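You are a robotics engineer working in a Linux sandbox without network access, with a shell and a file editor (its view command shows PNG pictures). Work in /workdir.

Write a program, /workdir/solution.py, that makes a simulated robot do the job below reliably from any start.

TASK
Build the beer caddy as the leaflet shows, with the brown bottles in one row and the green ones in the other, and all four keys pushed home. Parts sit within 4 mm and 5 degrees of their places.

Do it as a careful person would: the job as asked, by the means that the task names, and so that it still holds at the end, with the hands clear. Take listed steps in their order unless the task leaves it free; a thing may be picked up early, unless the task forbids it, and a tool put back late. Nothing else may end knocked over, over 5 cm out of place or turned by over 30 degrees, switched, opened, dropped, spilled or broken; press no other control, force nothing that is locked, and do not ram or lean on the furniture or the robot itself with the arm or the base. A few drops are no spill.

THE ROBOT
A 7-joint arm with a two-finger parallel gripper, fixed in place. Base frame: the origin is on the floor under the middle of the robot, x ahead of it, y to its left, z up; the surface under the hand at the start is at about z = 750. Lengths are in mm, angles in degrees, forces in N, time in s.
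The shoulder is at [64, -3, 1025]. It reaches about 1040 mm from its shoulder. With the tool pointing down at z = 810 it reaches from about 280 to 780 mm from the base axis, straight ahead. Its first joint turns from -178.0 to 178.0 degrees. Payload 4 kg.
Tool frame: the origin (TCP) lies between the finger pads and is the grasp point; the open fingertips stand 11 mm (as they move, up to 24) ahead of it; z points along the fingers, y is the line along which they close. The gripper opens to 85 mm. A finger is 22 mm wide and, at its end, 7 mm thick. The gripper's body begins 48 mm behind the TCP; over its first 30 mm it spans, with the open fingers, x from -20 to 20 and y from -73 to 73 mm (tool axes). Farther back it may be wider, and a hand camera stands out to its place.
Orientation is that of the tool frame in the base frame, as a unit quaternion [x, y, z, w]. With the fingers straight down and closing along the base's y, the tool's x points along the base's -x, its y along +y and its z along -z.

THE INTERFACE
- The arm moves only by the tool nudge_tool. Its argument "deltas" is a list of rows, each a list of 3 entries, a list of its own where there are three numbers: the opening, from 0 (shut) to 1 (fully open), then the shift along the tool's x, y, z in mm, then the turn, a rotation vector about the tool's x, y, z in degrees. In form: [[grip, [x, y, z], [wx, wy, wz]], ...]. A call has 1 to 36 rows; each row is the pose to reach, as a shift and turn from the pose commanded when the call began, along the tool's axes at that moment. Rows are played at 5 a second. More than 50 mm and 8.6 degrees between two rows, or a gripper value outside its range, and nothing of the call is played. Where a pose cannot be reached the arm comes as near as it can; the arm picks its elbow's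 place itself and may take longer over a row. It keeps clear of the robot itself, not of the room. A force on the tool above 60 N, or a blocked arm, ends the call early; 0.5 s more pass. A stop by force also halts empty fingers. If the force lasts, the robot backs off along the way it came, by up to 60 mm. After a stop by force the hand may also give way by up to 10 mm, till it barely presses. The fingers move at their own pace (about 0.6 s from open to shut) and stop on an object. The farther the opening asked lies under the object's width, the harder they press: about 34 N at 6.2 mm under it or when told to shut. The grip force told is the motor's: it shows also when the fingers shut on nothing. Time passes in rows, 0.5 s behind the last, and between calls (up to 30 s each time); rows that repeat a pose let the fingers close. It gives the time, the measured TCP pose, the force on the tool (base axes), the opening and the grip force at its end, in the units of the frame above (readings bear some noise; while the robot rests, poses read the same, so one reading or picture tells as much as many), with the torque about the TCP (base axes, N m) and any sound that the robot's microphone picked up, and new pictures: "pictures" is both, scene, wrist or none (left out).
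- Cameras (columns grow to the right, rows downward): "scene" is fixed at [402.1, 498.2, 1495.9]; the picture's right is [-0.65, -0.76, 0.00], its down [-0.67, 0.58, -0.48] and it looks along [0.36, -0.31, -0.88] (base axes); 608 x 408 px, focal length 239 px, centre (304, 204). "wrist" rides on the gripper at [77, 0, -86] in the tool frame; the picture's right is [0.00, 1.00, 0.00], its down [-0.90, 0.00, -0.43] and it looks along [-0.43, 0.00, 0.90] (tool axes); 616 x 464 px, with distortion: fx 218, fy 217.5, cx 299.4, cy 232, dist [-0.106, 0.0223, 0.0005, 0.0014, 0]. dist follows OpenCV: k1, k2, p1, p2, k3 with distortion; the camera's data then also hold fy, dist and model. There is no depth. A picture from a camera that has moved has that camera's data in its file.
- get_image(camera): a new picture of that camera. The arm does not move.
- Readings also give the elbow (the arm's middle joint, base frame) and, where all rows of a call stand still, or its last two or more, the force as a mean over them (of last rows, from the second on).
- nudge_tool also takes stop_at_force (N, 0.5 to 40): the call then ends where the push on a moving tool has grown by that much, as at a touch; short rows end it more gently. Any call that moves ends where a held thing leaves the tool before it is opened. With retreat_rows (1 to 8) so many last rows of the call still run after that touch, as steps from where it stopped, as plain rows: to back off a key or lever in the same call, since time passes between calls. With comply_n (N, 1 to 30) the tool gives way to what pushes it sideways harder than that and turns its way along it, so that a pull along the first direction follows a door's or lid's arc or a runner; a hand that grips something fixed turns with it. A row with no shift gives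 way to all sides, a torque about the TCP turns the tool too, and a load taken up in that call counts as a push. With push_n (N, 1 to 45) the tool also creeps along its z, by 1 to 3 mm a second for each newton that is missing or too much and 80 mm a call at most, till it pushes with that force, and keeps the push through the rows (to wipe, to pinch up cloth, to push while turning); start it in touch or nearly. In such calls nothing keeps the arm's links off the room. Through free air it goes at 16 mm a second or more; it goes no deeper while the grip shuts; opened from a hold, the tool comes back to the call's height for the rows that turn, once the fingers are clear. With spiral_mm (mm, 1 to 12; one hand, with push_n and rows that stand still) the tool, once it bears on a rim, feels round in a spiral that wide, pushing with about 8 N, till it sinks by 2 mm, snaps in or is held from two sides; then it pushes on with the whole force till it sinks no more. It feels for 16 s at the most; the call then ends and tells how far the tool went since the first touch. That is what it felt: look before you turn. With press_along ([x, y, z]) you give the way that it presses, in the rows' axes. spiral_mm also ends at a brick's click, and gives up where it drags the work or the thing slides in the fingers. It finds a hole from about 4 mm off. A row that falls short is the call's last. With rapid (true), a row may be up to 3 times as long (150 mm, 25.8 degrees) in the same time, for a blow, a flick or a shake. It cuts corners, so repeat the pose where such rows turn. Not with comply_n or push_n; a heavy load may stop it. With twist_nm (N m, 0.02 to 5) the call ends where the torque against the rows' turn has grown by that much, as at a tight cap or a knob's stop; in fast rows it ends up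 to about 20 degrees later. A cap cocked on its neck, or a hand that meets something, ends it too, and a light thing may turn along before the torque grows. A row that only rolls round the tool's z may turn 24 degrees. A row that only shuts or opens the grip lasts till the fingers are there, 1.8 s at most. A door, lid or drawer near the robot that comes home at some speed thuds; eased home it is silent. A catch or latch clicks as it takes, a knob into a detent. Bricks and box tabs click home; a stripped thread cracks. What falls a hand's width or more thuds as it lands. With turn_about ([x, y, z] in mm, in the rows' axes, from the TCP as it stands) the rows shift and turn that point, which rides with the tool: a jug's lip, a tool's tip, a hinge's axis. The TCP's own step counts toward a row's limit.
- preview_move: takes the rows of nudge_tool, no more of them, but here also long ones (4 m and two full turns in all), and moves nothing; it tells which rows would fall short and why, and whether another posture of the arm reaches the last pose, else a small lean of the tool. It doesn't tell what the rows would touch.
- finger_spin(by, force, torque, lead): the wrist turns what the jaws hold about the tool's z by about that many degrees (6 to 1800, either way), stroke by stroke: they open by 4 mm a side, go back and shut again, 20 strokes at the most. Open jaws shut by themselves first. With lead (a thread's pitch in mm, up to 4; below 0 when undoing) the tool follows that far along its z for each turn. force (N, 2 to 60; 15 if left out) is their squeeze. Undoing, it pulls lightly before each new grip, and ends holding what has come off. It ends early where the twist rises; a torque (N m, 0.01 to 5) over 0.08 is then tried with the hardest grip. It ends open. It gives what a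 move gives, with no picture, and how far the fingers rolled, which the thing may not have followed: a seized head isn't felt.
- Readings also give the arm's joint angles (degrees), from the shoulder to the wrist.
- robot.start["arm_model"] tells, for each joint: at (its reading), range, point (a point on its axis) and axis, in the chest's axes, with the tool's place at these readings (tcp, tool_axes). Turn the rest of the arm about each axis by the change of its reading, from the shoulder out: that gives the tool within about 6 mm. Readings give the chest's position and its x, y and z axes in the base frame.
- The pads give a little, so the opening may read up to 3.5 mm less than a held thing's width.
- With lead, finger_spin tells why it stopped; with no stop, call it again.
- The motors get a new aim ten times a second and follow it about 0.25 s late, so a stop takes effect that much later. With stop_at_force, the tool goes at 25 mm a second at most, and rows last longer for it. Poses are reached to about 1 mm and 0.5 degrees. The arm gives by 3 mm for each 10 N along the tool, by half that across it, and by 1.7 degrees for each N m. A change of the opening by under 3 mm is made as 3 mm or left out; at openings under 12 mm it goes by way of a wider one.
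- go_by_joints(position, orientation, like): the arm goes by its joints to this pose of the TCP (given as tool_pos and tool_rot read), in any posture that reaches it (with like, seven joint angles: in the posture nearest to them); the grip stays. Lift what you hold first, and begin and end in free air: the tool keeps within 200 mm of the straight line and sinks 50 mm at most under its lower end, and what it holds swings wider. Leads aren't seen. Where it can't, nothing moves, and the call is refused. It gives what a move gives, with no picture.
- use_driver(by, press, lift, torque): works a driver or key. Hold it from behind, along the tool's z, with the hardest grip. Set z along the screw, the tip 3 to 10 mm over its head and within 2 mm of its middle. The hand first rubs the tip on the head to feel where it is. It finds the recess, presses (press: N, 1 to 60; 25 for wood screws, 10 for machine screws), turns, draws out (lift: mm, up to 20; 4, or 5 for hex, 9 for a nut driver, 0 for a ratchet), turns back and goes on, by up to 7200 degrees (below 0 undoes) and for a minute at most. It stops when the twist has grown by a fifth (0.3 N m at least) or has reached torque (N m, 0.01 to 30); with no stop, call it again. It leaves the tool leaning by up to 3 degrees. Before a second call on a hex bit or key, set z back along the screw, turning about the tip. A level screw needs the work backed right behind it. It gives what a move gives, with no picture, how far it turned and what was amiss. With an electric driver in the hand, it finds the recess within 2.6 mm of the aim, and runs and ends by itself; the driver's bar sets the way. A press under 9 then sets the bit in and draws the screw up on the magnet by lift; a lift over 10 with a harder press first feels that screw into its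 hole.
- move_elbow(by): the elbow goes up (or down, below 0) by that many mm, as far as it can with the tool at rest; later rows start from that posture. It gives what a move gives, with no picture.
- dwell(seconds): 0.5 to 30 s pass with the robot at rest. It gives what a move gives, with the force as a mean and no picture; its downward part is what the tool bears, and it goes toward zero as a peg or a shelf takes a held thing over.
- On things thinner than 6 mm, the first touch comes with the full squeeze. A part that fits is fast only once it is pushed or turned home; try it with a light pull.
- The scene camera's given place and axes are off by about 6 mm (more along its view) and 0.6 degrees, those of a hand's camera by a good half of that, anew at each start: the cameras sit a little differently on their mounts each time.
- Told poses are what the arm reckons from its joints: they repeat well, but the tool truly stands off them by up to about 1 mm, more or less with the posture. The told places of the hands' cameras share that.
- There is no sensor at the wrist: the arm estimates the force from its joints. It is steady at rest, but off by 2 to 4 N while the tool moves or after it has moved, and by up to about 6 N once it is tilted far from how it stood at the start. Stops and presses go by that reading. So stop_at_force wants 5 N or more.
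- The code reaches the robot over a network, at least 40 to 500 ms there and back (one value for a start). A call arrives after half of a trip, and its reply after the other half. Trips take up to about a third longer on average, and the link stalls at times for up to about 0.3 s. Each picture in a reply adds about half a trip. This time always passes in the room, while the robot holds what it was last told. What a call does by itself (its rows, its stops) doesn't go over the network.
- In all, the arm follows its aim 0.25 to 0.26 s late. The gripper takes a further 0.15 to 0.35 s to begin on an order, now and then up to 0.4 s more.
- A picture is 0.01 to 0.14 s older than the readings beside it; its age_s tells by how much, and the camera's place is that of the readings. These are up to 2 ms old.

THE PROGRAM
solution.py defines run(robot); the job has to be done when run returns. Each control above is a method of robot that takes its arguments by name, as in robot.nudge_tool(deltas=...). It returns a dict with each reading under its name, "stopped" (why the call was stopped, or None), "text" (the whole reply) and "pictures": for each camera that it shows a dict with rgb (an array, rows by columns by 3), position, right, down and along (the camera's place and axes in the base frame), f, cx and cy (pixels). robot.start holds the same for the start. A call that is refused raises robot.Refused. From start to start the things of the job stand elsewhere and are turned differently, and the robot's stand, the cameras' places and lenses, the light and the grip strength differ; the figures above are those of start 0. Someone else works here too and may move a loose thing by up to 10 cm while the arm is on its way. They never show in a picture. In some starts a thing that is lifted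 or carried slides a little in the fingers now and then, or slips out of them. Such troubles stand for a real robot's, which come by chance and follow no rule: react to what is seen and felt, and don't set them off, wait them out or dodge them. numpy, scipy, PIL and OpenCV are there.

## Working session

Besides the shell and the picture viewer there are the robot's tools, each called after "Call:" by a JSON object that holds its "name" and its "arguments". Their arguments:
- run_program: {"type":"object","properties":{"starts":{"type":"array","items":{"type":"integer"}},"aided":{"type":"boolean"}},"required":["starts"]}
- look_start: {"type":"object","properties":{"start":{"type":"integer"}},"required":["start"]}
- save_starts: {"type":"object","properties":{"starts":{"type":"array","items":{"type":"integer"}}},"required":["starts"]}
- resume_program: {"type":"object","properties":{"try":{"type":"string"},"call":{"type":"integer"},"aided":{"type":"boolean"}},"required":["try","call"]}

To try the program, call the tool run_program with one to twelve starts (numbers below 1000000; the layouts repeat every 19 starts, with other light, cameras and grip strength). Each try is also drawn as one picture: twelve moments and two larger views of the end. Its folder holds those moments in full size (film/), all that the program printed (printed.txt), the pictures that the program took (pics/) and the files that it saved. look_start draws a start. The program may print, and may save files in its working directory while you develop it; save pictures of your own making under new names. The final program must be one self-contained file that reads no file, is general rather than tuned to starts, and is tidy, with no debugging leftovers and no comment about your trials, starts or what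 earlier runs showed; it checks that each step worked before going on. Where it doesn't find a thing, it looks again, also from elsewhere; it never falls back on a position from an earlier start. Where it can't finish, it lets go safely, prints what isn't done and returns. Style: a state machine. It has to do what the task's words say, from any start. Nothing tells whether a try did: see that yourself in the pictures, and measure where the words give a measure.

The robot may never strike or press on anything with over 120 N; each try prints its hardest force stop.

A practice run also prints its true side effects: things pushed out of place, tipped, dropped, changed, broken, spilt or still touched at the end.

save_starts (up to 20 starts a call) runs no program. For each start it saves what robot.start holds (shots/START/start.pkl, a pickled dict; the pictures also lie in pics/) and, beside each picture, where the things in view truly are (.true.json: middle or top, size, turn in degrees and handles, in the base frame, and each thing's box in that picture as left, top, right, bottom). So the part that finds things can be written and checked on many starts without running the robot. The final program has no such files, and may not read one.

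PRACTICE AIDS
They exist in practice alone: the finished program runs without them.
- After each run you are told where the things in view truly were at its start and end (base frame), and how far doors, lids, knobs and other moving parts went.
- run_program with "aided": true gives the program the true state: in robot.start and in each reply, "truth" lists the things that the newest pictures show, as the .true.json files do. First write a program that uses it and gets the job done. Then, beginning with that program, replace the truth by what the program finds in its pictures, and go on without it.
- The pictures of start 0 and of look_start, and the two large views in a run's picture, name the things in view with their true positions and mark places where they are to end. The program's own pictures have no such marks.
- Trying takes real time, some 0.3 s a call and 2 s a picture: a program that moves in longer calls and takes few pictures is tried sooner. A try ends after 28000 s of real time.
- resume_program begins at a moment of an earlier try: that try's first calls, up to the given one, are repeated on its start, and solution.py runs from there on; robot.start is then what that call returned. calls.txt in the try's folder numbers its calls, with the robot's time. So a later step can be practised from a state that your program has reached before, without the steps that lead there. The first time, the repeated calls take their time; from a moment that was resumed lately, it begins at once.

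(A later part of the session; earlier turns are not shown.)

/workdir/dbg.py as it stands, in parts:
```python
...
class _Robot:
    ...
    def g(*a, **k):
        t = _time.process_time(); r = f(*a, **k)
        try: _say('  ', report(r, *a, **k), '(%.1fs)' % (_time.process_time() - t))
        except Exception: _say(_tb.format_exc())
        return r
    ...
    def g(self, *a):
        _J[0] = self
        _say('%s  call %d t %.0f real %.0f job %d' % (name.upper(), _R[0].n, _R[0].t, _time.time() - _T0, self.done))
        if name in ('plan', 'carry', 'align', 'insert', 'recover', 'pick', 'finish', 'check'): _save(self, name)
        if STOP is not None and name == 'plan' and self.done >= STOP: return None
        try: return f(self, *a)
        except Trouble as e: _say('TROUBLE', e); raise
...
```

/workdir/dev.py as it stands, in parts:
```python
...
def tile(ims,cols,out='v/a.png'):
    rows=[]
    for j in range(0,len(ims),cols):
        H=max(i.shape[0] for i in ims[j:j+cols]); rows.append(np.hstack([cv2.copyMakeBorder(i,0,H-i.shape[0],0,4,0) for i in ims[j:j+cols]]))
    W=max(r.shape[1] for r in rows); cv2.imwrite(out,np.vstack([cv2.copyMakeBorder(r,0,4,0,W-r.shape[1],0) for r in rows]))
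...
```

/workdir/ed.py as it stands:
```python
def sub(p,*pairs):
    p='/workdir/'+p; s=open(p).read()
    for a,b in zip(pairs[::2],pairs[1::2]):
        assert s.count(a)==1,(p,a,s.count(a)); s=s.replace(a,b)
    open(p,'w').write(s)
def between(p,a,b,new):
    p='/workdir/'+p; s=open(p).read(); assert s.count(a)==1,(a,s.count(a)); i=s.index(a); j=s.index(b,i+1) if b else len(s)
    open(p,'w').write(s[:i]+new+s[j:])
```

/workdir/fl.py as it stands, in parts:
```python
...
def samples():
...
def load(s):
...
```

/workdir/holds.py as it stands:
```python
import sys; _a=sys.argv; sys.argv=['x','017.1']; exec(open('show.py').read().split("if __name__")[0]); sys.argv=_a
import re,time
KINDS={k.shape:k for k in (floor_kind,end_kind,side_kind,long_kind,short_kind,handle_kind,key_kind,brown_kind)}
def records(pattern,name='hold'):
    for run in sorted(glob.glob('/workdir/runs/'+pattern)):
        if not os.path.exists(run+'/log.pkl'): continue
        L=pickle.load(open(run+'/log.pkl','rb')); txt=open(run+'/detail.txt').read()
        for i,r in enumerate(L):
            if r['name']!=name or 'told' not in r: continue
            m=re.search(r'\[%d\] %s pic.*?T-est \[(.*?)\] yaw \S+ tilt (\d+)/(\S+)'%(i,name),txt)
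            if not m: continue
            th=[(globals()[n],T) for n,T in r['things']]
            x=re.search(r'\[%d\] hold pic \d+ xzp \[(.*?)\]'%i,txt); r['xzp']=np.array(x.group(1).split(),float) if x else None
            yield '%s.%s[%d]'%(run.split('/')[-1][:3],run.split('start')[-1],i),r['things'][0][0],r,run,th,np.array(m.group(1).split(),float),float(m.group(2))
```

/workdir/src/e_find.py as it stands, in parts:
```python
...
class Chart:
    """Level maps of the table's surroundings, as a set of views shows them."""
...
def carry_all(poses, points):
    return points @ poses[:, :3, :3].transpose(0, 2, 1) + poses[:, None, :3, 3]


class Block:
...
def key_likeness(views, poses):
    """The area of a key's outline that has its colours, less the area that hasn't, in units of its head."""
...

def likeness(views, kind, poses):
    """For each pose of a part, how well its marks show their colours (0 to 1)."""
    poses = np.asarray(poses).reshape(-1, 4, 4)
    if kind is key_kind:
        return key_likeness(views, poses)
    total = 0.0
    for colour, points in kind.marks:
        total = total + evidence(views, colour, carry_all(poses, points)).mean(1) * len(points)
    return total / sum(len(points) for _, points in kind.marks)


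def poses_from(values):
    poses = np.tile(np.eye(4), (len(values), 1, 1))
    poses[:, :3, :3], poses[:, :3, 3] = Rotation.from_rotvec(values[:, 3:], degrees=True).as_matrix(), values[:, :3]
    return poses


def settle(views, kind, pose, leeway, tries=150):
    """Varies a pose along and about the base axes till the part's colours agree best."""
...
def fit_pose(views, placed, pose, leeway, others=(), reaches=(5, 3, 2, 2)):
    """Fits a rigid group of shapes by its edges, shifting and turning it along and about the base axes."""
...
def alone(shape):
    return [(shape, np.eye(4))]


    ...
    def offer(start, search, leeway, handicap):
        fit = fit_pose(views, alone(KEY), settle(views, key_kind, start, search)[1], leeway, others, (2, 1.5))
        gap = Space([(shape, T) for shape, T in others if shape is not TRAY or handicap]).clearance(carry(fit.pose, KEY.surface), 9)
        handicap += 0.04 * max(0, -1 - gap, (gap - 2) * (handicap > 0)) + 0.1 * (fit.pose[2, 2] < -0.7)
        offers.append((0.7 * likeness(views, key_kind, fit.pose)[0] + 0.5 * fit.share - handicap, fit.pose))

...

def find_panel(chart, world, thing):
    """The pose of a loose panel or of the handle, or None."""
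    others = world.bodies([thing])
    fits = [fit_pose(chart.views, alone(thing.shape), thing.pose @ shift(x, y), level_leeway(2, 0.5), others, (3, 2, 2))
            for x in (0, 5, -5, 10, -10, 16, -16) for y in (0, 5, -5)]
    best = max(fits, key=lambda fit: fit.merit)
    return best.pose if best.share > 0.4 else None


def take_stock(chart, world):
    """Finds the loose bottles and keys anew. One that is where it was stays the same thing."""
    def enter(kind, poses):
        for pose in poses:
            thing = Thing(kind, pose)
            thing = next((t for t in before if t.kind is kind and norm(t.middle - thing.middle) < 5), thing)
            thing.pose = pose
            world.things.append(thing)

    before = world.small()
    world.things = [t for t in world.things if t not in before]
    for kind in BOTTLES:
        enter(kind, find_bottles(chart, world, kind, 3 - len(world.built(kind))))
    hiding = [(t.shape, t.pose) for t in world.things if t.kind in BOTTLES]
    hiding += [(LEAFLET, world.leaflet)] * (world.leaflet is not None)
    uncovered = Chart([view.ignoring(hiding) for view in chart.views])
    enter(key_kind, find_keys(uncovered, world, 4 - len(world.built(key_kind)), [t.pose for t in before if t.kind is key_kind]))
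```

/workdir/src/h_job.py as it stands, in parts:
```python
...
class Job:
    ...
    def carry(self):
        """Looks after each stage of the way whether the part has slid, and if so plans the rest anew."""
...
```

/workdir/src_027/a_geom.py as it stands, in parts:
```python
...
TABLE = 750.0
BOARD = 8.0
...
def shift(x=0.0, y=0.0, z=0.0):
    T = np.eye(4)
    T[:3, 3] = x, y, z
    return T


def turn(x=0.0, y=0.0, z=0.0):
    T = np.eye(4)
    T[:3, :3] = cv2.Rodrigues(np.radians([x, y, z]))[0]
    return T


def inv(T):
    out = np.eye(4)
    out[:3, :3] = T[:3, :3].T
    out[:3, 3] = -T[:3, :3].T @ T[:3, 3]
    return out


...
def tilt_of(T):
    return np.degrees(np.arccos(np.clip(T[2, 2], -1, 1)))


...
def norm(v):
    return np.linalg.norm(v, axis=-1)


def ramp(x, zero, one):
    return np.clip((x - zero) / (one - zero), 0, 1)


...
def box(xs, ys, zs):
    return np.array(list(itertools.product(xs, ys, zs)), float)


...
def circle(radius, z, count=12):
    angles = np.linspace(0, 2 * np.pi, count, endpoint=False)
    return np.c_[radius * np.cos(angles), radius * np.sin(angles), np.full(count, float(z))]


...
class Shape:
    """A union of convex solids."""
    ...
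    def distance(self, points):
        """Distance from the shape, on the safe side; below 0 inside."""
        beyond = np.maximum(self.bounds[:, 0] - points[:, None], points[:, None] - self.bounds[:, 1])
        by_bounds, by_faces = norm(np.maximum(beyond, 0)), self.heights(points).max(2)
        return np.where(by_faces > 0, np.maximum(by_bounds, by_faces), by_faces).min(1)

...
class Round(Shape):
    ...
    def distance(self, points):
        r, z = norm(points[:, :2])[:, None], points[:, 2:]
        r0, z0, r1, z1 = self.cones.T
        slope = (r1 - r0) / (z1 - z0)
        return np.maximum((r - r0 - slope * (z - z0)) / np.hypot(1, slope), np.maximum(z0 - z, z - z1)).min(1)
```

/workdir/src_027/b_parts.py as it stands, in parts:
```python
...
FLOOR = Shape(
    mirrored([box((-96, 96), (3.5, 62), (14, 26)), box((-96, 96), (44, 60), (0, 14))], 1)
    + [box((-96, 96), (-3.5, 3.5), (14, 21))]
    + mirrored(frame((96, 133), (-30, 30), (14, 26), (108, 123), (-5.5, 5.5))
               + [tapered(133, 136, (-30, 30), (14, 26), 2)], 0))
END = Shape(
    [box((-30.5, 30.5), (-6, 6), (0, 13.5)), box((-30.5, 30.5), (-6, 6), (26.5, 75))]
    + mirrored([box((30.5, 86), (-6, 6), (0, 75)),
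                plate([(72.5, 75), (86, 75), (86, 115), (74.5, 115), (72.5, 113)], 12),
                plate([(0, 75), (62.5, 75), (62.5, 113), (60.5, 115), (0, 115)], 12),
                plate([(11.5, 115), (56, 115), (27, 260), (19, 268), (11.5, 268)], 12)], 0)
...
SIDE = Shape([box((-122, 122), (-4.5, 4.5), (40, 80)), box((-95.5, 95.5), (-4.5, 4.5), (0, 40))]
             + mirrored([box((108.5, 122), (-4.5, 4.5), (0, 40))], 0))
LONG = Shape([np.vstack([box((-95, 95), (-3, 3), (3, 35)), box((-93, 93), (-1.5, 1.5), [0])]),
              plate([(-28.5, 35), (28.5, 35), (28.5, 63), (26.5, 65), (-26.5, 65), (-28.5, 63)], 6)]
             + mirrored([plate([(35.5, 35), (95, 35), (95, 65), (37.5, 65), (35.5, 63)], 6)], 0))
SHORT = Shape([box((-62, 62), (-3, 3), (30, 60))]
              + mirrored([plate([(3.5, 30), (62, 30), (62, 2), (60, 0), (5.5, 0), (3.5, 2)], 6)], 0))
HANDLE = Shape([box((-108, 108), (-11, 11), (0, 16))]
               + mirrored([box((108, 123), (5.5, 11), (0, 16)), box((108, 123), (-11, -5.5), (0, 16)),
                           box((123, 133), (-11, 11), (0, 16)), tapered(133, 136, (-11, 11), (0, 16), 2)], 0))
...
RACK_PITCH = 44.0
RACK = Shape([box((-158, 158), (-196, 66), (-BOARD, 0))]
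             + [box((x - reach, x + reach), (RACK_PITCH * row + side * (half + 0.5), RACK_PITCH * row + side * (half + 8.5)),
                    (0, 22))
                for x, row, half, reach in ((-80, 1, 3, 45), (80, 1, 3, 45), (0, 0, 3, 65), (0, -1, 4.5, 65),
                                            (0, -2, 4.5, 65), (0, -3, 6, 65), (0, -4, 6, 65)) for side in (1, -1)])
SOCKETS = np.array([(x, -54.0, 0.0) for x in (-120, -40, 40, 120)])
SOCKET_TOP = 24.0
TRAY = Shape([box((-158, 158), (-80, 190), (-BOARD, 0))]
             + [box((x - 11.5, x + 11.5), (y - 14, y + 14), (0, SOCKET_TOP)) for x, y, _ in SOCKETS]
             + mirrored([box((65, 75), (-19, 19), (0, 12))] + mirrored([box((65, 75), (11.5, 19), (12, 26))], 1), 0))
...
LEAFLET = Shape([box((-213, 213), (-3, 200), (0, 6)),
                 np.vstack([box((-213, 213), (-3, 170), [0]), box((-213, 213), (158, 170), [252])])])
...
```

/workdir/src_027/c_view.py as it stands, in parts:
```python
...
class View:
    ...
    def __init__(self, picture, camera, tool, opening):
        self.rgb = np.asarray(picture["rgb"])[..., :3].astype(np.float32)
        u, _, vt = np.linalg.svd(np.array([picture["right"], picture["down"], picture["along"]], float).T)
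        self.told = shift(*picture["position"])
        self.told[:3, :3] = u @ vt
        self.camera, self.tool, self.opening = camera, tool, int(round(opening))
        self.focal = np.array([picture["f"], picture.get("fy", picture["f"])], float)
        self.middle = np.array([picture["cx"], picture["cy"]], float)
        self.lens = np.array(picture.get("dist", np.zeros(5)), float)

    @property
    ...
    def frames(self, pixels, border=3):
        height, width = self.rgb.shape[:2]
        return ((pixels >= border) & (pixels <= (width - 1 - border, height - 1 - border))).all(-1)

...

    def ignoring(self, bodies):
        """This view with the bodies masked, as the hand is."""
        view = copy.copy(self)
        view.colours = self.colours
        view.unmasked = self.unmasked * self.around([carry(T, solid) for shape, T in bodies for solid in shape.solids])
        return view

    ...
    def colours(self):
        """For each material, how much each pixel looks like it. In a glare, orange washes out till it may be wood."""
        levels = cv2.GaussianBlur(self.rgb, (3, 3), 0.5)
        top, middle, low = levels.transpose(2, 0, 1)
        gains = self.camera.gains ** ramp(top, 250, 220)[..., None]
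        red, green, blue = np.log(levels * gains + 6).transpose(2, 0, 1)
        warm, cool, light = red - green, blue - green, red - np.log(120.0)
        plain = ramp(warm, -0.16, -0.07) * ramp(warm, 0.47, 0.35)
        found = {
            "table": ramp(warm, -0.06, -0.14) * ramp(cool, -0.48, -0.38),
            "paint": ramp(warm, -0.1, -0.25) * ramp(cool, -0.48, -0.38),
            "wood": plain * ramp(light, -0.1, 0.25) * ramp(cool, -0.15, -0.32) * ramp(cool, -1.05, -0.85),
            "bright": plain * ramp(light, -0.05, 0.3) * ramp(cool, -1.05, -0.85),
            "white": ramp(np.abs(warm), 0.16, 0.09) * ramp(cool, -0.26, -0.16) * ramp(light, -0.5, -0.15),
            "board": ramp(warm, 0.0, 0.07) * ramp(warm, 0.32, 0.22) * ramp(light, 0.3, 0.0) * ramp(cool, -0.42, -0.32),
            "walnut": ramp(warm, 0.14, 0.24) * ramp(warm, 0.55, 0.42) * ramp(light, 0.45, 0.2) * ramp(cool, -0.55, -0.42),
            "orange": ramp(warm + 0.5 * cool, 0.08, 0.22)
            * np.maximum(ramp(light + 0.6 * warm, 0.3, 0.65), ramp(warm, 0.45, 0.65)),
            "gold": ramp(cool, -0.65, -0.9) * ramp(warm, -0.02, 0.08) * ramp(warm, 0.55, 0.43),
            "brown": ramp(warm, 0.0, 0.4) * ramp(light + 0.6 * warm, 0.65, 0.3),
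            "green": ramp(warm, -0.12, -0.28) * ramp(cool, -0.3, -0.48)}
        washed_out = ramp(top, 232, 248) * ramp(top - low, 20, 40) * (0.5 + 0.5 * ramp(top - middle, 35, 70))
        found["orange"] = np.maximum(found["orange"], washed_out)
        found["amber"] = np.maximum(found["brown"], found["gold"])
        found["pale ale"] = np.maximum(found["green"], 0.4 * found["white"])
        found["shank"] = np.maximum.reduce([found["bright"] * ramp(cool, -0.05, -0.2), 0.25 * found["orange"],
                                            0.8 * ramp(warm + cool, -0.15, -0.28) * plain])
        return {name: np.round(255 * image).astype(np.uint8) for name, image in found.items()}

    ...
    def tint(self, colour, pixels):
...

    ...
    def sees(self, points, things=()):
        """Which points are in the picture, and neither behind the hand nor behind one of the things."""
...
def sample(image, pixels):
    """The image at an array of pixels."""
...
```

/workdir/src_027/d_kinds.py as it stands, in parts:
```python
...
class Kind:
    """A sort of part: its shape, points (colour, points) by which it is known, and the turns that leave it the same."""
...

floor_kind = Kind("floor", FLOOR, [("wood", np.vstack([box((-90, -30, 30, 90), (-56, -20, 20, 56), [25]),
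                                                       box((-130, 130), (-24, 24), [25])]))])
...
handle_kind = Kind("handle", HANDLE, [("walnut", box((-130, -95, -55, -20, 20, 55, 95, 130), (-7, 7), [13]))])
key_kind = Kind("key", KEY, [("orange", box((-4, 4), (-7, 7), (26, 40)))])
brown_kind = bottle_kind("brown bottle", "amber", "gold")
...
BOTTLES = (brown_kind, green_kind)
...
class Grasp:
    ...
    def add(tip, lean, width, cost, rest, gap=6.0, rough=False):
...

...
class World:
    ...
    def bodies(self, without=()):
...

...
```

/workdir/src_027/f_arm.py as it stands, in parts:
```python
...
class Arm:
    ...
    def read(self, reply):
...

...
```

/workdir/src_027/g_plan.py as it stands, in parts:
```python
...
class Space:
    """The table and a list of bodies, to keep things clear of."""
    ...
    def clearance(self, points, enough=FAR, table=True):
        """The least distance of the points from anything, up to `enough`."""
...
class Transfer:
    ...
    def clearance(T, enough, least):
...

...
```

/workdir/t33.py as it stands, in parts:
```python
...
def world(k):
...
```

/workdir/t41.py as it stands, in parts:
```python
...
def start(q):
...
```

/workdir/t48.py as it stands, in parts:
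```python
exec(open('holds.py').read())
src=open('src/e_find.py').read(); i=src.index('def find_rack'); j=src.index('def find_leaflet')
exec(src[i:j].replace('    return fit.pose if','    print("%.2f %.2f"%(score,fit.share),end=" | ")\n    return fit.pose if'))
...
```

View /workdir/v/a.png

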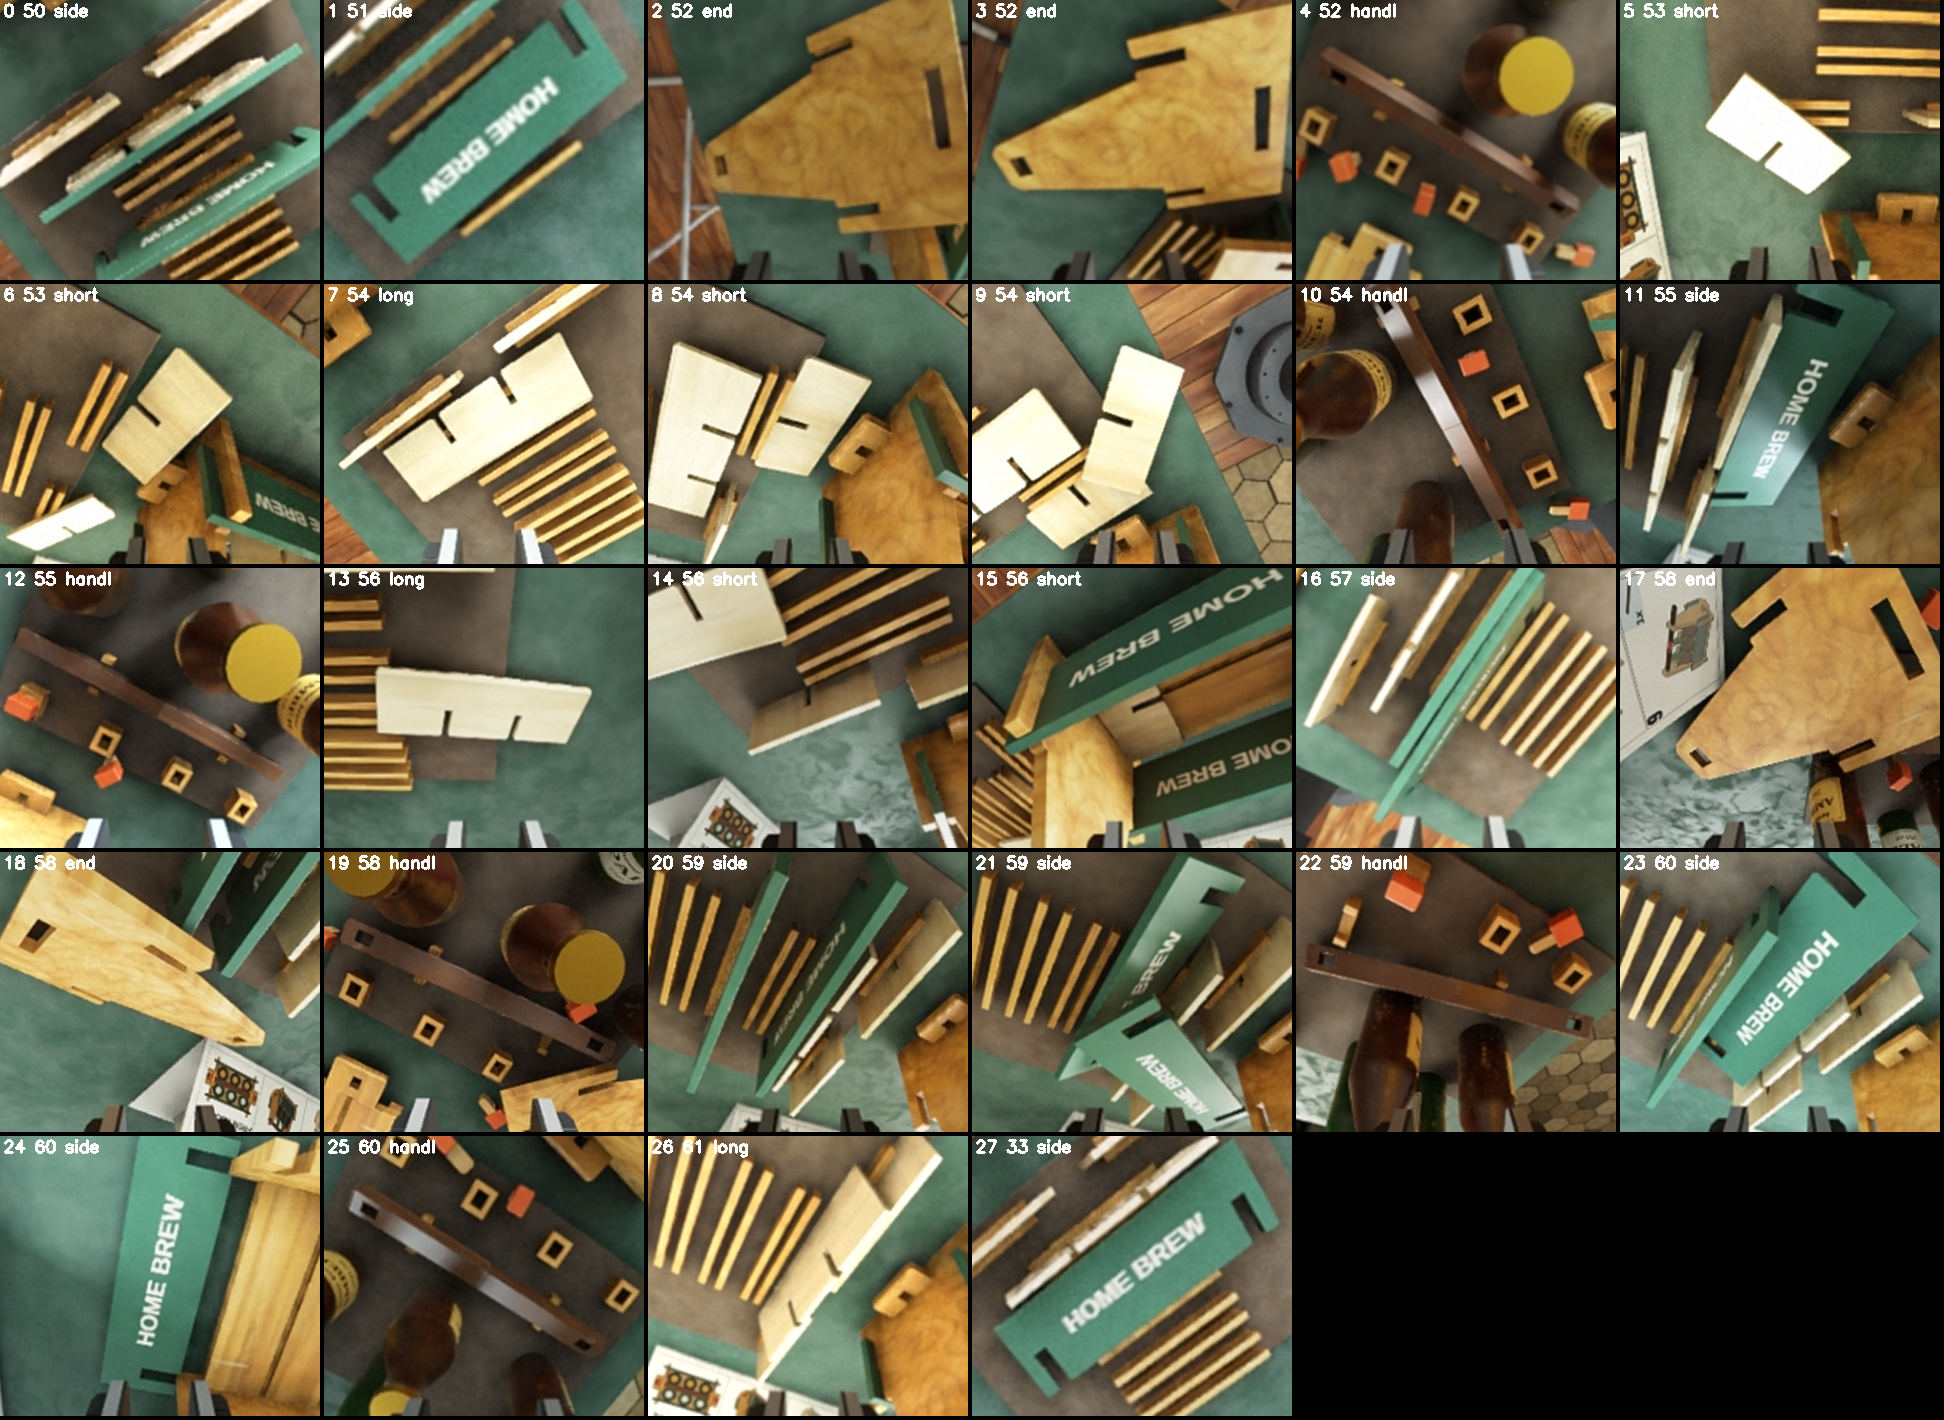

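```bash
cd /workdir && cp -r src src_028 && cat > e1.py <<'E'
exec(open('/workdir/ed.py').read())
between('src/b_parts.py','RACK = Shape(','SOCKETS =','''RACK = Shape([box((-159.5, 159.5), (-195, 65), (-BOARD, 0))]
             + [box((x - reach, x + reach), (RACK_PITCH * row + side * (half + 0.5), RACK_PITCH * row + side * (half + 8)), (0, top))
                for x, row, half, reach, top in ((-80, 1, 3, 45, 16), (80, 1, 3, 45, 16), (0, 0, 3, 65, 16), (0, -1, 4.5, 65, 16),
                                                 (0, -2, 4.5, 65, 16), (0, -3, 6, 65, 22), (0, -4, 6, 65, 22)) for side in (1, -1)])
''')
sub('src/c_view.py','''            "paint": ramp(warm, -0.1, -0.25) * ramp(cool, -0.48, -0.38),
''','''            "paint": ramp(warm, -0.33, -0.52) * ramp(cool, -0.48, -0.38),
            "pale": ramp(warm, -0.12, -0.05) * ramp(warm, 0.3, 0.2) * ramp(cool, -0.62, -0.45) * ramp(light, -0.2, 0.2),
''','''            "board": ramp(warm, 0.0, 0.07) * ramp(warm, 0.32, 0.22) * ramp(light, 0.3, 0.0) * ramp(cool, -0.42, -0.32),
''','')
between('src/d_kinds.py','floor_kind = Kind(','key_kind = Kind(','''def panel_kind(name, shape, colour):
    points = box(*[np.linspace(low + 4, high - 4, count) for low, high, count in zip(shape.low, shape.high, (11, 2, 5))])
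    points = np.unique(points * (1, shape is HANDLE, 1) + 0.0, axis=0)
    return Kind(name, shape, [(colour, points[shape.distance(points) < -1])])


floor_kind = Kind("floor", FLOOR, [])
end_kind = panel_kind("end", END, "wood")
side_kind = panel_kind("side", SIDE, "paint")
long_kind = panel_kind("long divider", LONG, "pale")
short_kind = panel_kind("short divider", SHORT, "pale")
handle_kind = panel_kind("handle", HANDLE, "walnut")
''')
sub('src/e_find.py','''def likeness(views, kind, poses):
    """For each pose of a part, how well its marks show their colours (0 to 1)."""
    poses = np.asarray(poses).reshape(-1, 4, 4)
    if kind is key_kind:
        return key_likeness(views, poses)
''','''def panel_likeness(views, kind, poses):
    """The area of a panel's outline that has its colour, less the area that hasn't, in units of its face."""
    (colour, points), = kind.marks
    size, placed, total = kind.shape.high - kind.shape.low, carry_all(poses, points), 0.0
    for view in views:
        pixels, sights = view.pixels(placed), view.eye - placed.mean(1)
        facing = np.abs(sights[:, None] @ poses[:, :3, :3])[:, 0] @ (size.min() / size) / norm(sights)
        total = total + facing * np.mean((2 * view.tint(colour, pixels) - 1) * sample(view.unmasked, pixels) * view.frames(pixels), 1)
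    return total / len(views) - np.maximum(TABLE - placed[..., 2], 0).mean(1) / 20


def likeness(views, kind, poses):
    """For each pose of a part, how well its marks show their colours (up to 1)."""
    poses = np.asarray(poses).reshape(-1, 4, 4)
    if kind not in BOTTLES:
        return key_likeness(views, poses) if kind is key_kind else panel_likeness(views, kind, poses)
''')
E
python3 e1.py; grep -n '"board"\|"paint"\|"bright"\|"walnut"' src/*.py | cut -c1-120
cat > t54.py <<'E'
exec(open('fl.py').read()); ims=[]
S=samples()
for k in map(int,sys.argv[1:]):
    vs,w,th,c=load(S[k]); vv=sorted(vs[:8],key=lambda v:norm(v.pixels(c[None])[0]-(300,150)))[:2]
    for v in vv:
      px=v.pixels(c[None])[0]; R=190*218/norm(v.eye-c); M=np.array([[110/R,0,110-px[0]*110/R],[0,110/R,100-px[1]*110/R]])
      u=v.ignoring([b for b in w.bodies([th]) if b[0] not in (RACK,TRAY)])
      col=u.colours[th.kind.marks[0][0]]; m=np.dstack([col,col*u.unmasked,col*u.unmasked]).astype('u1'); m[...,0]=np.maximum(m[...,0],90*(1-u.unmasked))
      for src in (v.rgb[...,::-1].astype('u1'),m):
        im=cv2.warpAffine(src,M,(220,200),flags=cv2.INTER_CUBIC); cv2.putText(im,'%d'%k,(3,16),0,.55,(0,0,255),2); ims.append(im)
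tile(ims,8)
E
python3 t54.py 0 1 11 16 21 24 5 7 14 26 4 10 22 25 2 18
```

```text
src/c_view.py:96:            "paint": ramp(warm, -0.33, -0.52) * ramp(cool, -0.48, -0.38),
src/c_view.py:99:            "bright": plain * ramp(light, -0.05, 0.3) * ramp(cool, -1.05, -0.85),
src/c_view.py:101:            "walnut": ramp(warm, 0.14, 0.24) * ramp(warm, 0.55, 0.42) * ramp(light, 0.45, 0.2) * ramp(
src/c_view.py:111:        found["shank"] = np.maximum.reduce([found["bright"] * ramp(cool, -0.05, -0.2), 0.25 * found["o
src/d_kinds.py:27:side_kind = panel_kind("side", SIDE, "paint")
src/d_kinds.py:30:handle_kind = panel_kind("handle", HANDLE, "walnut")
src/e_find.py:172:    pattern = outline_pattern("bright", pale[:3], 50, base, 20) + outline_pattern("bright", pale[3:], 
src/e_find.py:472:        pattern += outline_pattern("bright", [(END, t.seat) for t in world.built(end_kind)], z, TABLE,
```

View /workdir/v/a.png

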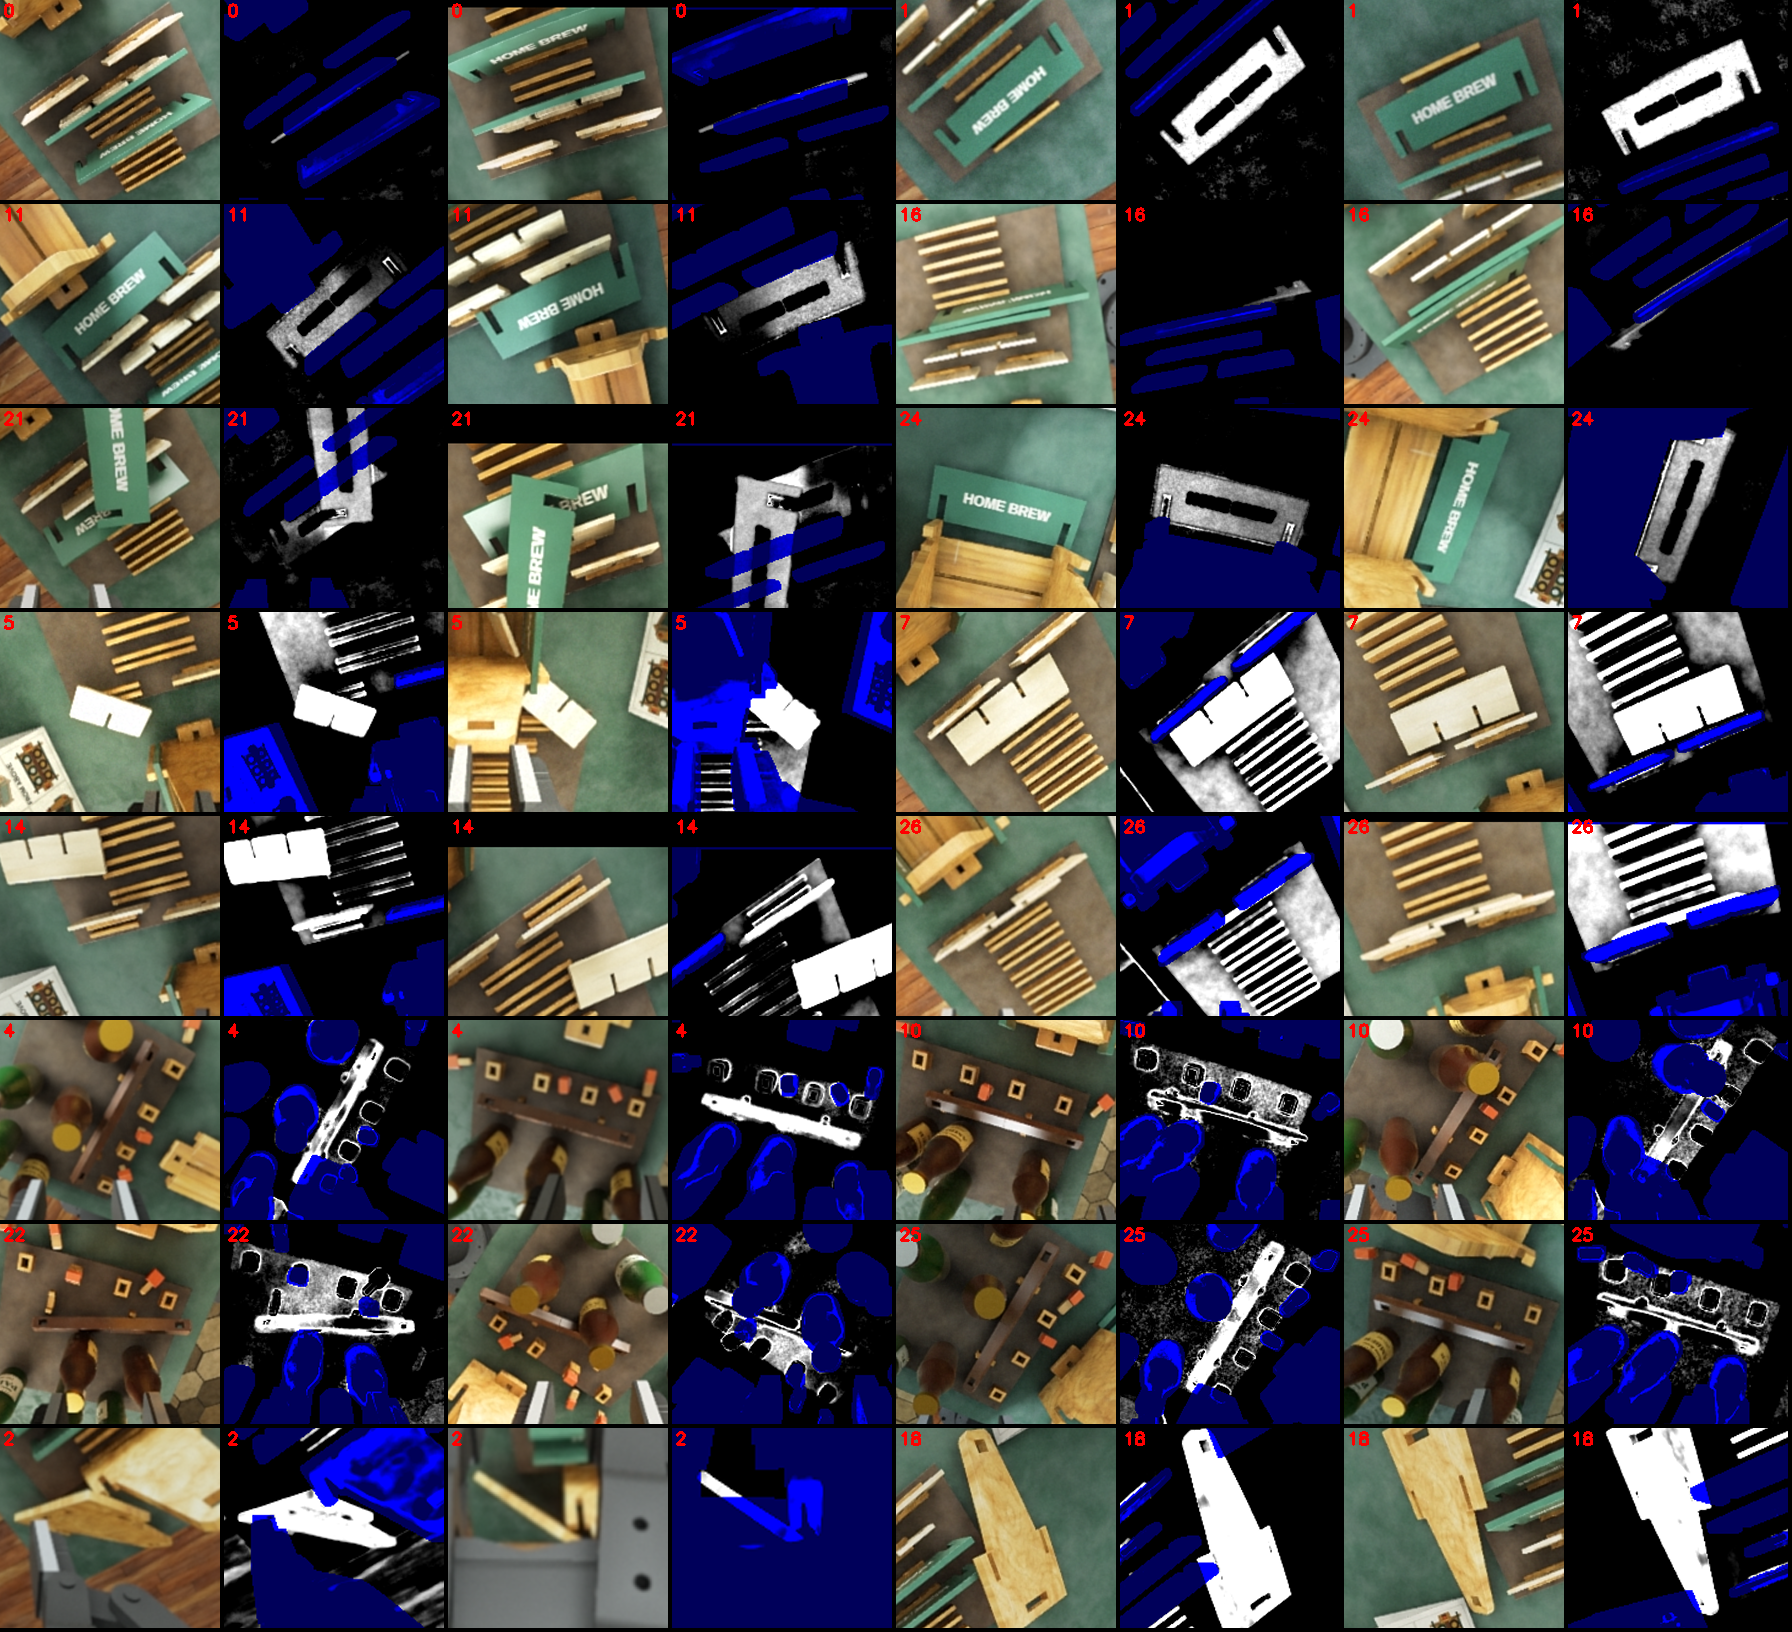

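```bash
cd /workdir && export OMP_NUM_THREADS=1 OPENBLAS_NUM_THREADS=1 && cat > t55.py <<'E'
exec(open('fl.py').read())
S=samples(); seen=set()
for k,s in enumerate(S):
    vs,w,th,c=load(s)
    if s[0] in seen: continue
    seen.add(s[0]); out=[]
    for v in vs[:8]:
        P=carry(w.rack,box((-140,-120,120,140),(-180,-150,-110),[0])); 
        if v.sees(P).mean()<0.7: continue
        lv=np.log(v.rgb*v.camera.gains+6); t=v.colours['table']>200
        tl=np.median(lv[...,1][t])-np.log(120)
        b=sample(lv,v.pixels(P[v.sees(P)])); bl=np.percentile(b[:,0],75)-np.log(120)
        out.append('tab %.2f board %.2f'%(tl,bl))
        if th.kind in(long_kind,short_kind): x=sample(lv,v.pixels(c[None]+(0,0,3)))[0]; out[-1]+=' div %.2f'%(x[0]-np.log(120))
    print(s[0],' | '.join(out))
E
python3 t55.py
```

```text
028.50 tab 0.05 board 0.10 | tab 0.12 board 0.72 | tab 0.20 board 0.17
028.51 tab -0.03 board -0.10 | tab 0.13 board -0.02 | tab 0.22 board 0.18 | tab 0.20 board 0.01 | tab 0.15 board 0.09
028.52 tab -0.16 board -0.22 | tab 0.11 board -0.00 | tab -0.04 board -0.09 | tab -0.08 board -0.11
028.53 tab 0.15 board 0.22 div 0.71 | tab 0.18 board 0.73 div 0.71 | tab 0.02 board 0.08 div 0.45 | tab 0.17 board 0.23 div 0.59
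028.54 tab 0.04 board 0.14 div 0.68 | tab 0.10 board 0.22 div 0.76 | tab 0.10 board 0.76 div 0.76 | tab 0.16 board 0.19 div 0.75
028.55 tab -0.09 board -0.08 | tab 0.09 board -0.15
028.56 tab -0.03 board -0.04 div 0.66 | tab 0.02 board -0.01 div 0.70 | tab 0.15 board 0.75 div 0.74 | tab -0.06 board -0.06 div 0.66
028.57 tab 0.40 board 0.40 | tab 0.21 board 0.30 | tab 0.11 board 0.77 | tab 0.29 board 0.31
028.58 tab 0.03 board 0.08 | tab -0.22 board 0.11 | tab -0.03 board 0.07 | tab 0.04 board 0.04
028.59 tab -0.03 board -0.01 | tab 0.02 board 0.65 | tab -0.03 board 0.02
028.60 tab 0.32 board 0.33 | tab -0.22 board 0.71 | tab 0.07 board 0.23 | tab 0.26 board 0.30
028.61 tab -0.10 board 0.67 div 0.66 | tab -0.01 board 0.39 div 0.39
027.33 tab 0.07 board 0.11 | tab -0.03 board 0.56 | tab 0.14 board 0.24 | tab 0.12 board 0.20
```

```bash
cd /workdir && export OMP_NUM_THREADS=1 OPENBLAS_NUM_THREADS=1 && cat > e2.py <<'E'
exec(open('/workdir/ed.py').read())
sub('src/c_view.py','''            "paint": ramp(warm, -0.33, -0.52) * ramp(cool, -0.48, -0.38),
            "pale": ramp(warm, -0.12, -0.05) * ramp(warm, 0.3, 0.2) * ramp(cool, -0.62, -0.45) * ramp(light, -0.2, 0.2),
''','''            "paint": ramp(warm, -0.3, -0.45) * ramp(cool, -0.48, -0.38),
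''','''        found["amber"] =''','''        over_table = red - np.average(green, weights=found["table"] + 1e-3)
        found["pale"] = plain * ramp(warm, 0.3, 0.2) * ramp(cool, -0.62, -0.45) * ramp(over_table, 0.15, 0.35)
        found["amber"] =''',
'''    def ignoring(self, bodies):
        """This view with the bodies masked, as the hand is."""
        view = copy.copy(self)
        view.colours = self.colours
''','''    def ignoring(self, bodies, hiding=()):
        """This view with the bodies masked, as the hand is, and with those that may hide what is looked for."""
        view = copy.copy(self)
        view.colours, view.hiding = self.colours, hiding
''','''        self.lens = np.array(picture.get("dist", np.zeros(5)), float)
''','''        self.lens, self.hiding = np.array(picture.get("dist", np.zeros(5)), float), ()
''')
between('src/e_find.py','def panel_likeness','def likeness','''def panel_likeness(views, kind, poses):
    """The area of a panel's outline that has its colour, less the area that hasn't, in units of its face."""
    (colour, points), = kind.marks
    size, placed, total = kind.shape.high - kind.shape.low, carry_all(poses, points), 0.0
    for view in views:
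        sights, shown = view.eye - placed.mean(1), view.sees(placed.reshape(-1, 3), view.hiding).reshape(len(poses), -1)
        facing = np.abs(sights[:, None] @ poses[:, :3, :3])[:, 0] @ (size.min() / size) / norm(sights)
        total = total + facing * np.mean((2 * view.tint(colour, view.pixels(placed)) - 1) * shown, 1)
    return total / len(views) - np.maximum(TABLE - placed[..., 2], 0).mean(1) / 20


''')
between('src/e_find.py','def find_panel','def take_stock','''def fit_panel(views, world, thing, pose, reaches=(5, 3, 2, 2)):
    """Fits a panel or the handle, however it lies. The fit's `score` also asks that it has its colour and rests on something."""
    others = world.bodies([thing])
    fit = fit_pose(views, alone(thing.shape), pose, (5, 5, 5, 5, 5, 5), others, reaches)
    fit.gap = Space(others).clearance(carry(fit.pose, thing.shape.surface), 20)
    fit.score = fit.merit / np.sqrt(fit.count / max(fit.share, 0.01) + 50) / 20 - 0.02 * max(0, abs(fit.gap) - 2)
    return fit


def panel_starts(views, world, thing, spots):
    """Poses near some spots in which a panel's outline has its colour."""
    kind, chance, starts = thing.kind, np.random.default_rng(0), []
    turns = poses_from(np.c_[np.zeros((1500, 3)), Rotation.random(1500, 0).as_rotvec(degrees=True)])
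    for spot in spots:
        near = [view for view in views if view.frames(view.pixels(spot))]
        if near:
            tried = turns @ shift(*-kind.shape.centre)
            tried[:, :3, 3] += spot + chance.standard_normal((len(tried), 3)) * kind.shape.radius * (0.2, 0.2, 0.1)
            for pose in tried[np.argsort(-likeness(near, kind, tried))[:4]]:
                score, pose = settle(near, kind, settle(near, kind, pose, (15, 15, 15, 15, 15, 15))[1], (6, 6, 6, 6, 6, 6))
                starts.append((score * len(near), pose))
    return sorted(starts, key=lambda start: -start[0])


def find_panel(views, world, thing):
    """The pose of a loose panel or of the handle, or None."""
    kind, colour = thing.kind, thing.kind.marks[0][0]
    alike = [t for t in world.things if t.kind.marks[:1] and t.kind.marks[0][0] == colour or t.kind in BOTTLES + (floor_kind,)]
    masked = [(t.shape, t.pose) for t in alike if t is not thing] + [(LEAFLET, world.leaflet)] * (world.leaflet is not None)
    uncovered = [view.ignoring(masked, [(t.shape, t.pose) for t in world.things if t not in alike]) for view in views]
    chart, offers = Chart(uncovered, cell=5.0), []
    for z in TABLE + np.arange(10, 100, 20):
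        peaks = chart.peaks([(colour, z, 1.0, np.vstack([circle(8, 0), circle(20, 0)]))], count=4, apart=80)
        offers += [(score, np.array([x, y, z])) for score, x, y, _ in peaks]
    spots = [thing.middle]
    for _, spot in sorted(offers, key=lambda offer: -offer[0]):
        if len(spots) < 4 and world.table.distance(spot[None])[0] < 0 and all(norm(spot - other) > 70 for other in spots[1:]):
            spots.append(spot)
    starts = panel_starts(uncovered, world, thing, spots)
    pivot = shift(*kind.shape.centre)
    fits = [fit_panel(views, world, thing, pose @ pivot @ turn(x=roll) @ inv(pivot)) for _, pose in starts[:5]
            for roll in ((0, 45, 90, 135) if kind is handle_kind else (0, 180))]
    find_panel.info = spots, starts, fits
    return max(fits, key=lambda fit: fit.score)


''')
E
python3 e2.py; cat > t56.py <<'E'
exec(open('fl.py').read())
S=samples(); ks=[int(a) for a in sys.argv[2:]] or range(len(S)); ims=[]; mode=sys.argv[1]
for k in ks:
    vs,w,th,c=load(S[k]); t0=time.time(); use=vs[:8] if mode=='s' else vs
    f=find_panel(use,w,th); spots,starts,fits=find_panel.info; mid=lambda T:carry(T,th.shape.centre)
    print(k,th.kind.name[:5],'spots',[int(norm(s-c)) for s in spots],'starts',['%.2f:%d'%(s,norm(mid(T)-c)) for s,T in starts[:5]],'fits',['%.2f:%.0f'%(g.score,norm(mid(g.pose)-c)) for g in sorted(fits,key=lambda g:-g.score)[:4]],'sh %.2f n %d gap %.1f tilt %.0f/%s %.0fs'%(f.share,f.count,f.gap,tilt_of(f.pose),S[k][3]['truth']['tilt'],time.time()-t0),flush=True)
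E
(python3 t56.py s $(seq 0 2 27) > o1.txt 2>&1 &  python3 t56.py s $(seq 1 2 27) > o2.txt 2>&1; wait); sort -n o1.txt o2.txt | tr -d "'"
```

```text
0 side spots [35, 50, 247, 103] starts [0.00:82, 0.00:90, 0.00:86, 0.00:85, -0.08:294] fits [0.49:79, 0.43:78, 0.12:82, 0.10:80] sh 0.59 n 486 gap -3.7 tilt 20/0 16s
1 side spots [43, 98, 96, 23] starts [2.92:1, 2.90:1, 2.89:1, 2.88:1, 2.88:1] fits [1.89:1, 1.88:1, 1.88:1, 1.88:1] sh 0.89 n 1353 gap 0.2 tilt 90/0 14s
2 end spots [191, 98, 94, 7] starts [0.65:17, 0.59:115, 0.58:118, 0.56:114, 0.53:37] fits [1.20:2, -0.03:38, -0.17:35, -0.18:114] sh 0.76 n 901 gap 1.0 tilt 106/106 9s
3 end spots [207, 264, 200, 126] starts [3.55:257, 2.61:148, 2.48:226, 2.41:151, 2.34:236] fits [2.11:256, -0.57:226, -0.65:256, -0.77:151] sh 0.82 n 2089 gap 0.8 tilt 90/91 16s
4 handl spots [5, 83, 17] starts [5.09:25, 5.07:25, 5.04:26, 5.00:4, 4.92:4] fits [1.48:1, 1.46:1, 1.24:1, 0.79:28] sh 0.75 n 1356 gap -1.5 tilt 33/33 17s
5 short spots [33, 32, 44, 72] starts [4.72:1, 4.70:1, 4.70:1, 4.70:1, 4.70:1] fits [1.39:1, 1.39:1, 1.39:1, 1.39:1] sh 0.85 n 850 gap 0.6 tilt 77/76 33s
6 short spots [63, 173, 234, 47] starts [4.69:193, 4.69:193, 4.69:193, 4.69:193, 4.69:193] fits [1.43:191, 1.43:191, 1.43:191, 1.43:191] sh 0.86 n 859 gap 0.5 tilt 76/64 27s
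7 long  spots [30, 69, 72, 80] starts [2.90:1, 2.90:1, 2.89:1, 2.89:2, 2.89:1] fits [1.14:2, 1.14:2, 1.13:2, 1.13:2] sh 0.81 n 669 gap -1.2 tilt 100/90 27s
8 short spots [51, 111, 91, 85] starts [3.32:131, 3.30:96, 3.28:95, 3.20:119, 3.20:100] fits [0.58:131, 0.42:97, 0.40:97, 0.25:132] sh 0.63 n 442 gap -1.3 tilt 81/99 26s
9 short spots [249, 206, 94, 35] starts [3.99:179, 3.97:180, 3.96:179, 3.96:180, 3.84:181] fits [0.76:183, 0.75:183, 0.75:183, 0.74:183] sh 0.66 n 601 gap -2.0 tilt 76/99 25s
10 handl spots [36, 89, 65, 66] starts [1.65:89, 1.58:90, 1.56:88, 1.21:15, 1.19:106] fits [0.18:18, 0.11:16, -0.14:12, -0.25:13] sh 0.46 n 717 gap -4.8 tilt 65/28 39s
11 side spots [144, 25, 96, 95] starts [1.20:5, 1.16:5, 1.13:3, 0.95:20, 0.68:24] fits [1.15:1, 1.14:1, 1.13:1, 0.60:1] sh 0.72 n 960 gap -0.4 tilt 110/109 24s
12 handl spots [9, 90, 3, 102] starts [4.00:11, 3.99:11, 3.97:12, 3.96:12, 3.96:12] fits [1.62:1, 1.57:1, 1.24:3, 1.16:3] sh 0.83 n 1220 gap -0.0 tilt 89/90 42s
13 long  spots [169, 57, 54, 315] starts [3.62:4, 3.61:4, 3.60:4, 3.49:4, 3.49:3] fits [1.27:2, 1.27:2, 1.27:2, 1.27:2] sh 0.76 n 987 gap 0.3 tilt 87/89 22s
14 short spots [22, 110, 144, 193] starts [4.10:119, 4.08:127, 4.08:119, 4.05:134, 4.04:118] fits [0.45:116, 0.42:117, 0.25:114, 0.24:114] sh 0.55 n 511 gap -0.4 tilt 97/0 21s
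15 short spots [145, 298, 379, 95] starts [4.08:361, 4.06:352, 4.01:334, 3.90:341, 3.90:361] fits [0.76:331, 0.46:331, 0.13:372, 0.10:372] sh 0.66 n 619 gap -1.8 tilt 98/90 22s
16 side spots [64, 100, 56, 129] starts [0.12:11, 0.07:32, 0.07:32, 0.06:33, 0.01:55] fits [0.35:58, 0.33:37, 0.31:37, 0.14:8] sh 0.53 n 497 gap -3.9 tilt 4/15 18s
17 end spots [327, 117, 18, 123] starts [3.79:3, 3.77:3, 2.60:97, 2.43:97, 2.20:94] fits [2.49:1, 2.49:1, -0.49:1, -0.53:1] sh 0.88 n 2424 gap -1.8 tilt 96/96 14s
18 end spots [232, 507, 539, 417] starts [3.77:534, 3.76:533, 2.97:543, 2.60:438, 2.47:439] fits [2.54:533, 2.54:533, 0.61:535, -0.47:440] sh 0.89 n 2453 gap -0.1 tilt 96/99 15s
19 handl spots [16, 6, 86, 116] starts [3.83:33, 3.77:32, 3.74:31, 3.72:32, 3.66:22] fits [1.23:27, 1.23:27, 1.20:27, 1.20:27] sh 0.72 n 1109 gap -2.2 tilt 15/13 24s
20 side spots [36, 109, 62, 47] starts [0.22:23, 0.00:77, 0.00:77, 0.00:78, 0.00:79] fits [0.69:70, 0.65:23, 0.57:23, 0.35:71] sh 0.63 n 657 gap -3.3 tilt 13/0 17s
21 side spots [52, 59, 203, 142] starts [2.64:110, 2.57:109, 2.52:108, 2.50:106, 2.11:85] fits [1.81:112, 1.81:112, 1.81:112, 1.81:112] sh 0.85 n 1411 gap -0.2 tilt 88/50 36s
22 handl spots [39, 89, 45, 677] starts [2.49:31, 2.48:30, 2.22:32, 2.20:29, 2.18:32] fits [-0.74:30, -0.75:33, -0.77:32, -0.78:33] sh 0.23 n 377 gap -5.6 tilt 10/41 49s
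23 side spots [58, 92, 92, 29] starts [1.83:7, 1.83:7, 1.80:8, 1.80:6, 1.79:4] fits [1.48:1, 1.48:1, 1.47:1, 1.47:1] sh 0.85 n 968 gap -3.0 tilt 65/65 19s
24 side spots [334, 92, 95, 339] starts [2.28:20, 1.72:13, 1.62:60, 1.42:301, 1.20:33] fits [1.51:302, 1.06:4, 0.81:302, 0.68:13] sh 0.86 n 982 gap -2.9 tilt 65/90 30s
25 handl spots [4, 120, 20, 115] starts [4.24:28, 4.19:27, 3.66:27, 2.90:30, 2.82:29] fits [0.42:29, 0.35:29, 0.35:29, 0.30:29] sh 0.51 n 821 gap -2.1 tilt 41/26 44s
26 long  spots [32, 218, 215, 141] starts [0.77:194, 0.55:191, 0.53:175, 0.52:198, 0.48:74] fits [0.31:178, 0.26:196, 0.25:176, 0.11:196] sh 0.58 n 247 gap -3.9 tilt 149/17 25s
27 side spots [41, 72, 91, 83] starts [1.95:3, 1.94:4, 1.92:5, 1.84:3, 1.83:3] fits [1.81:1, 1.80:1, 1.80:1, 1.79:1] sh 0.90 n 1211 gap 0.2 tilt 90/90 20s
```

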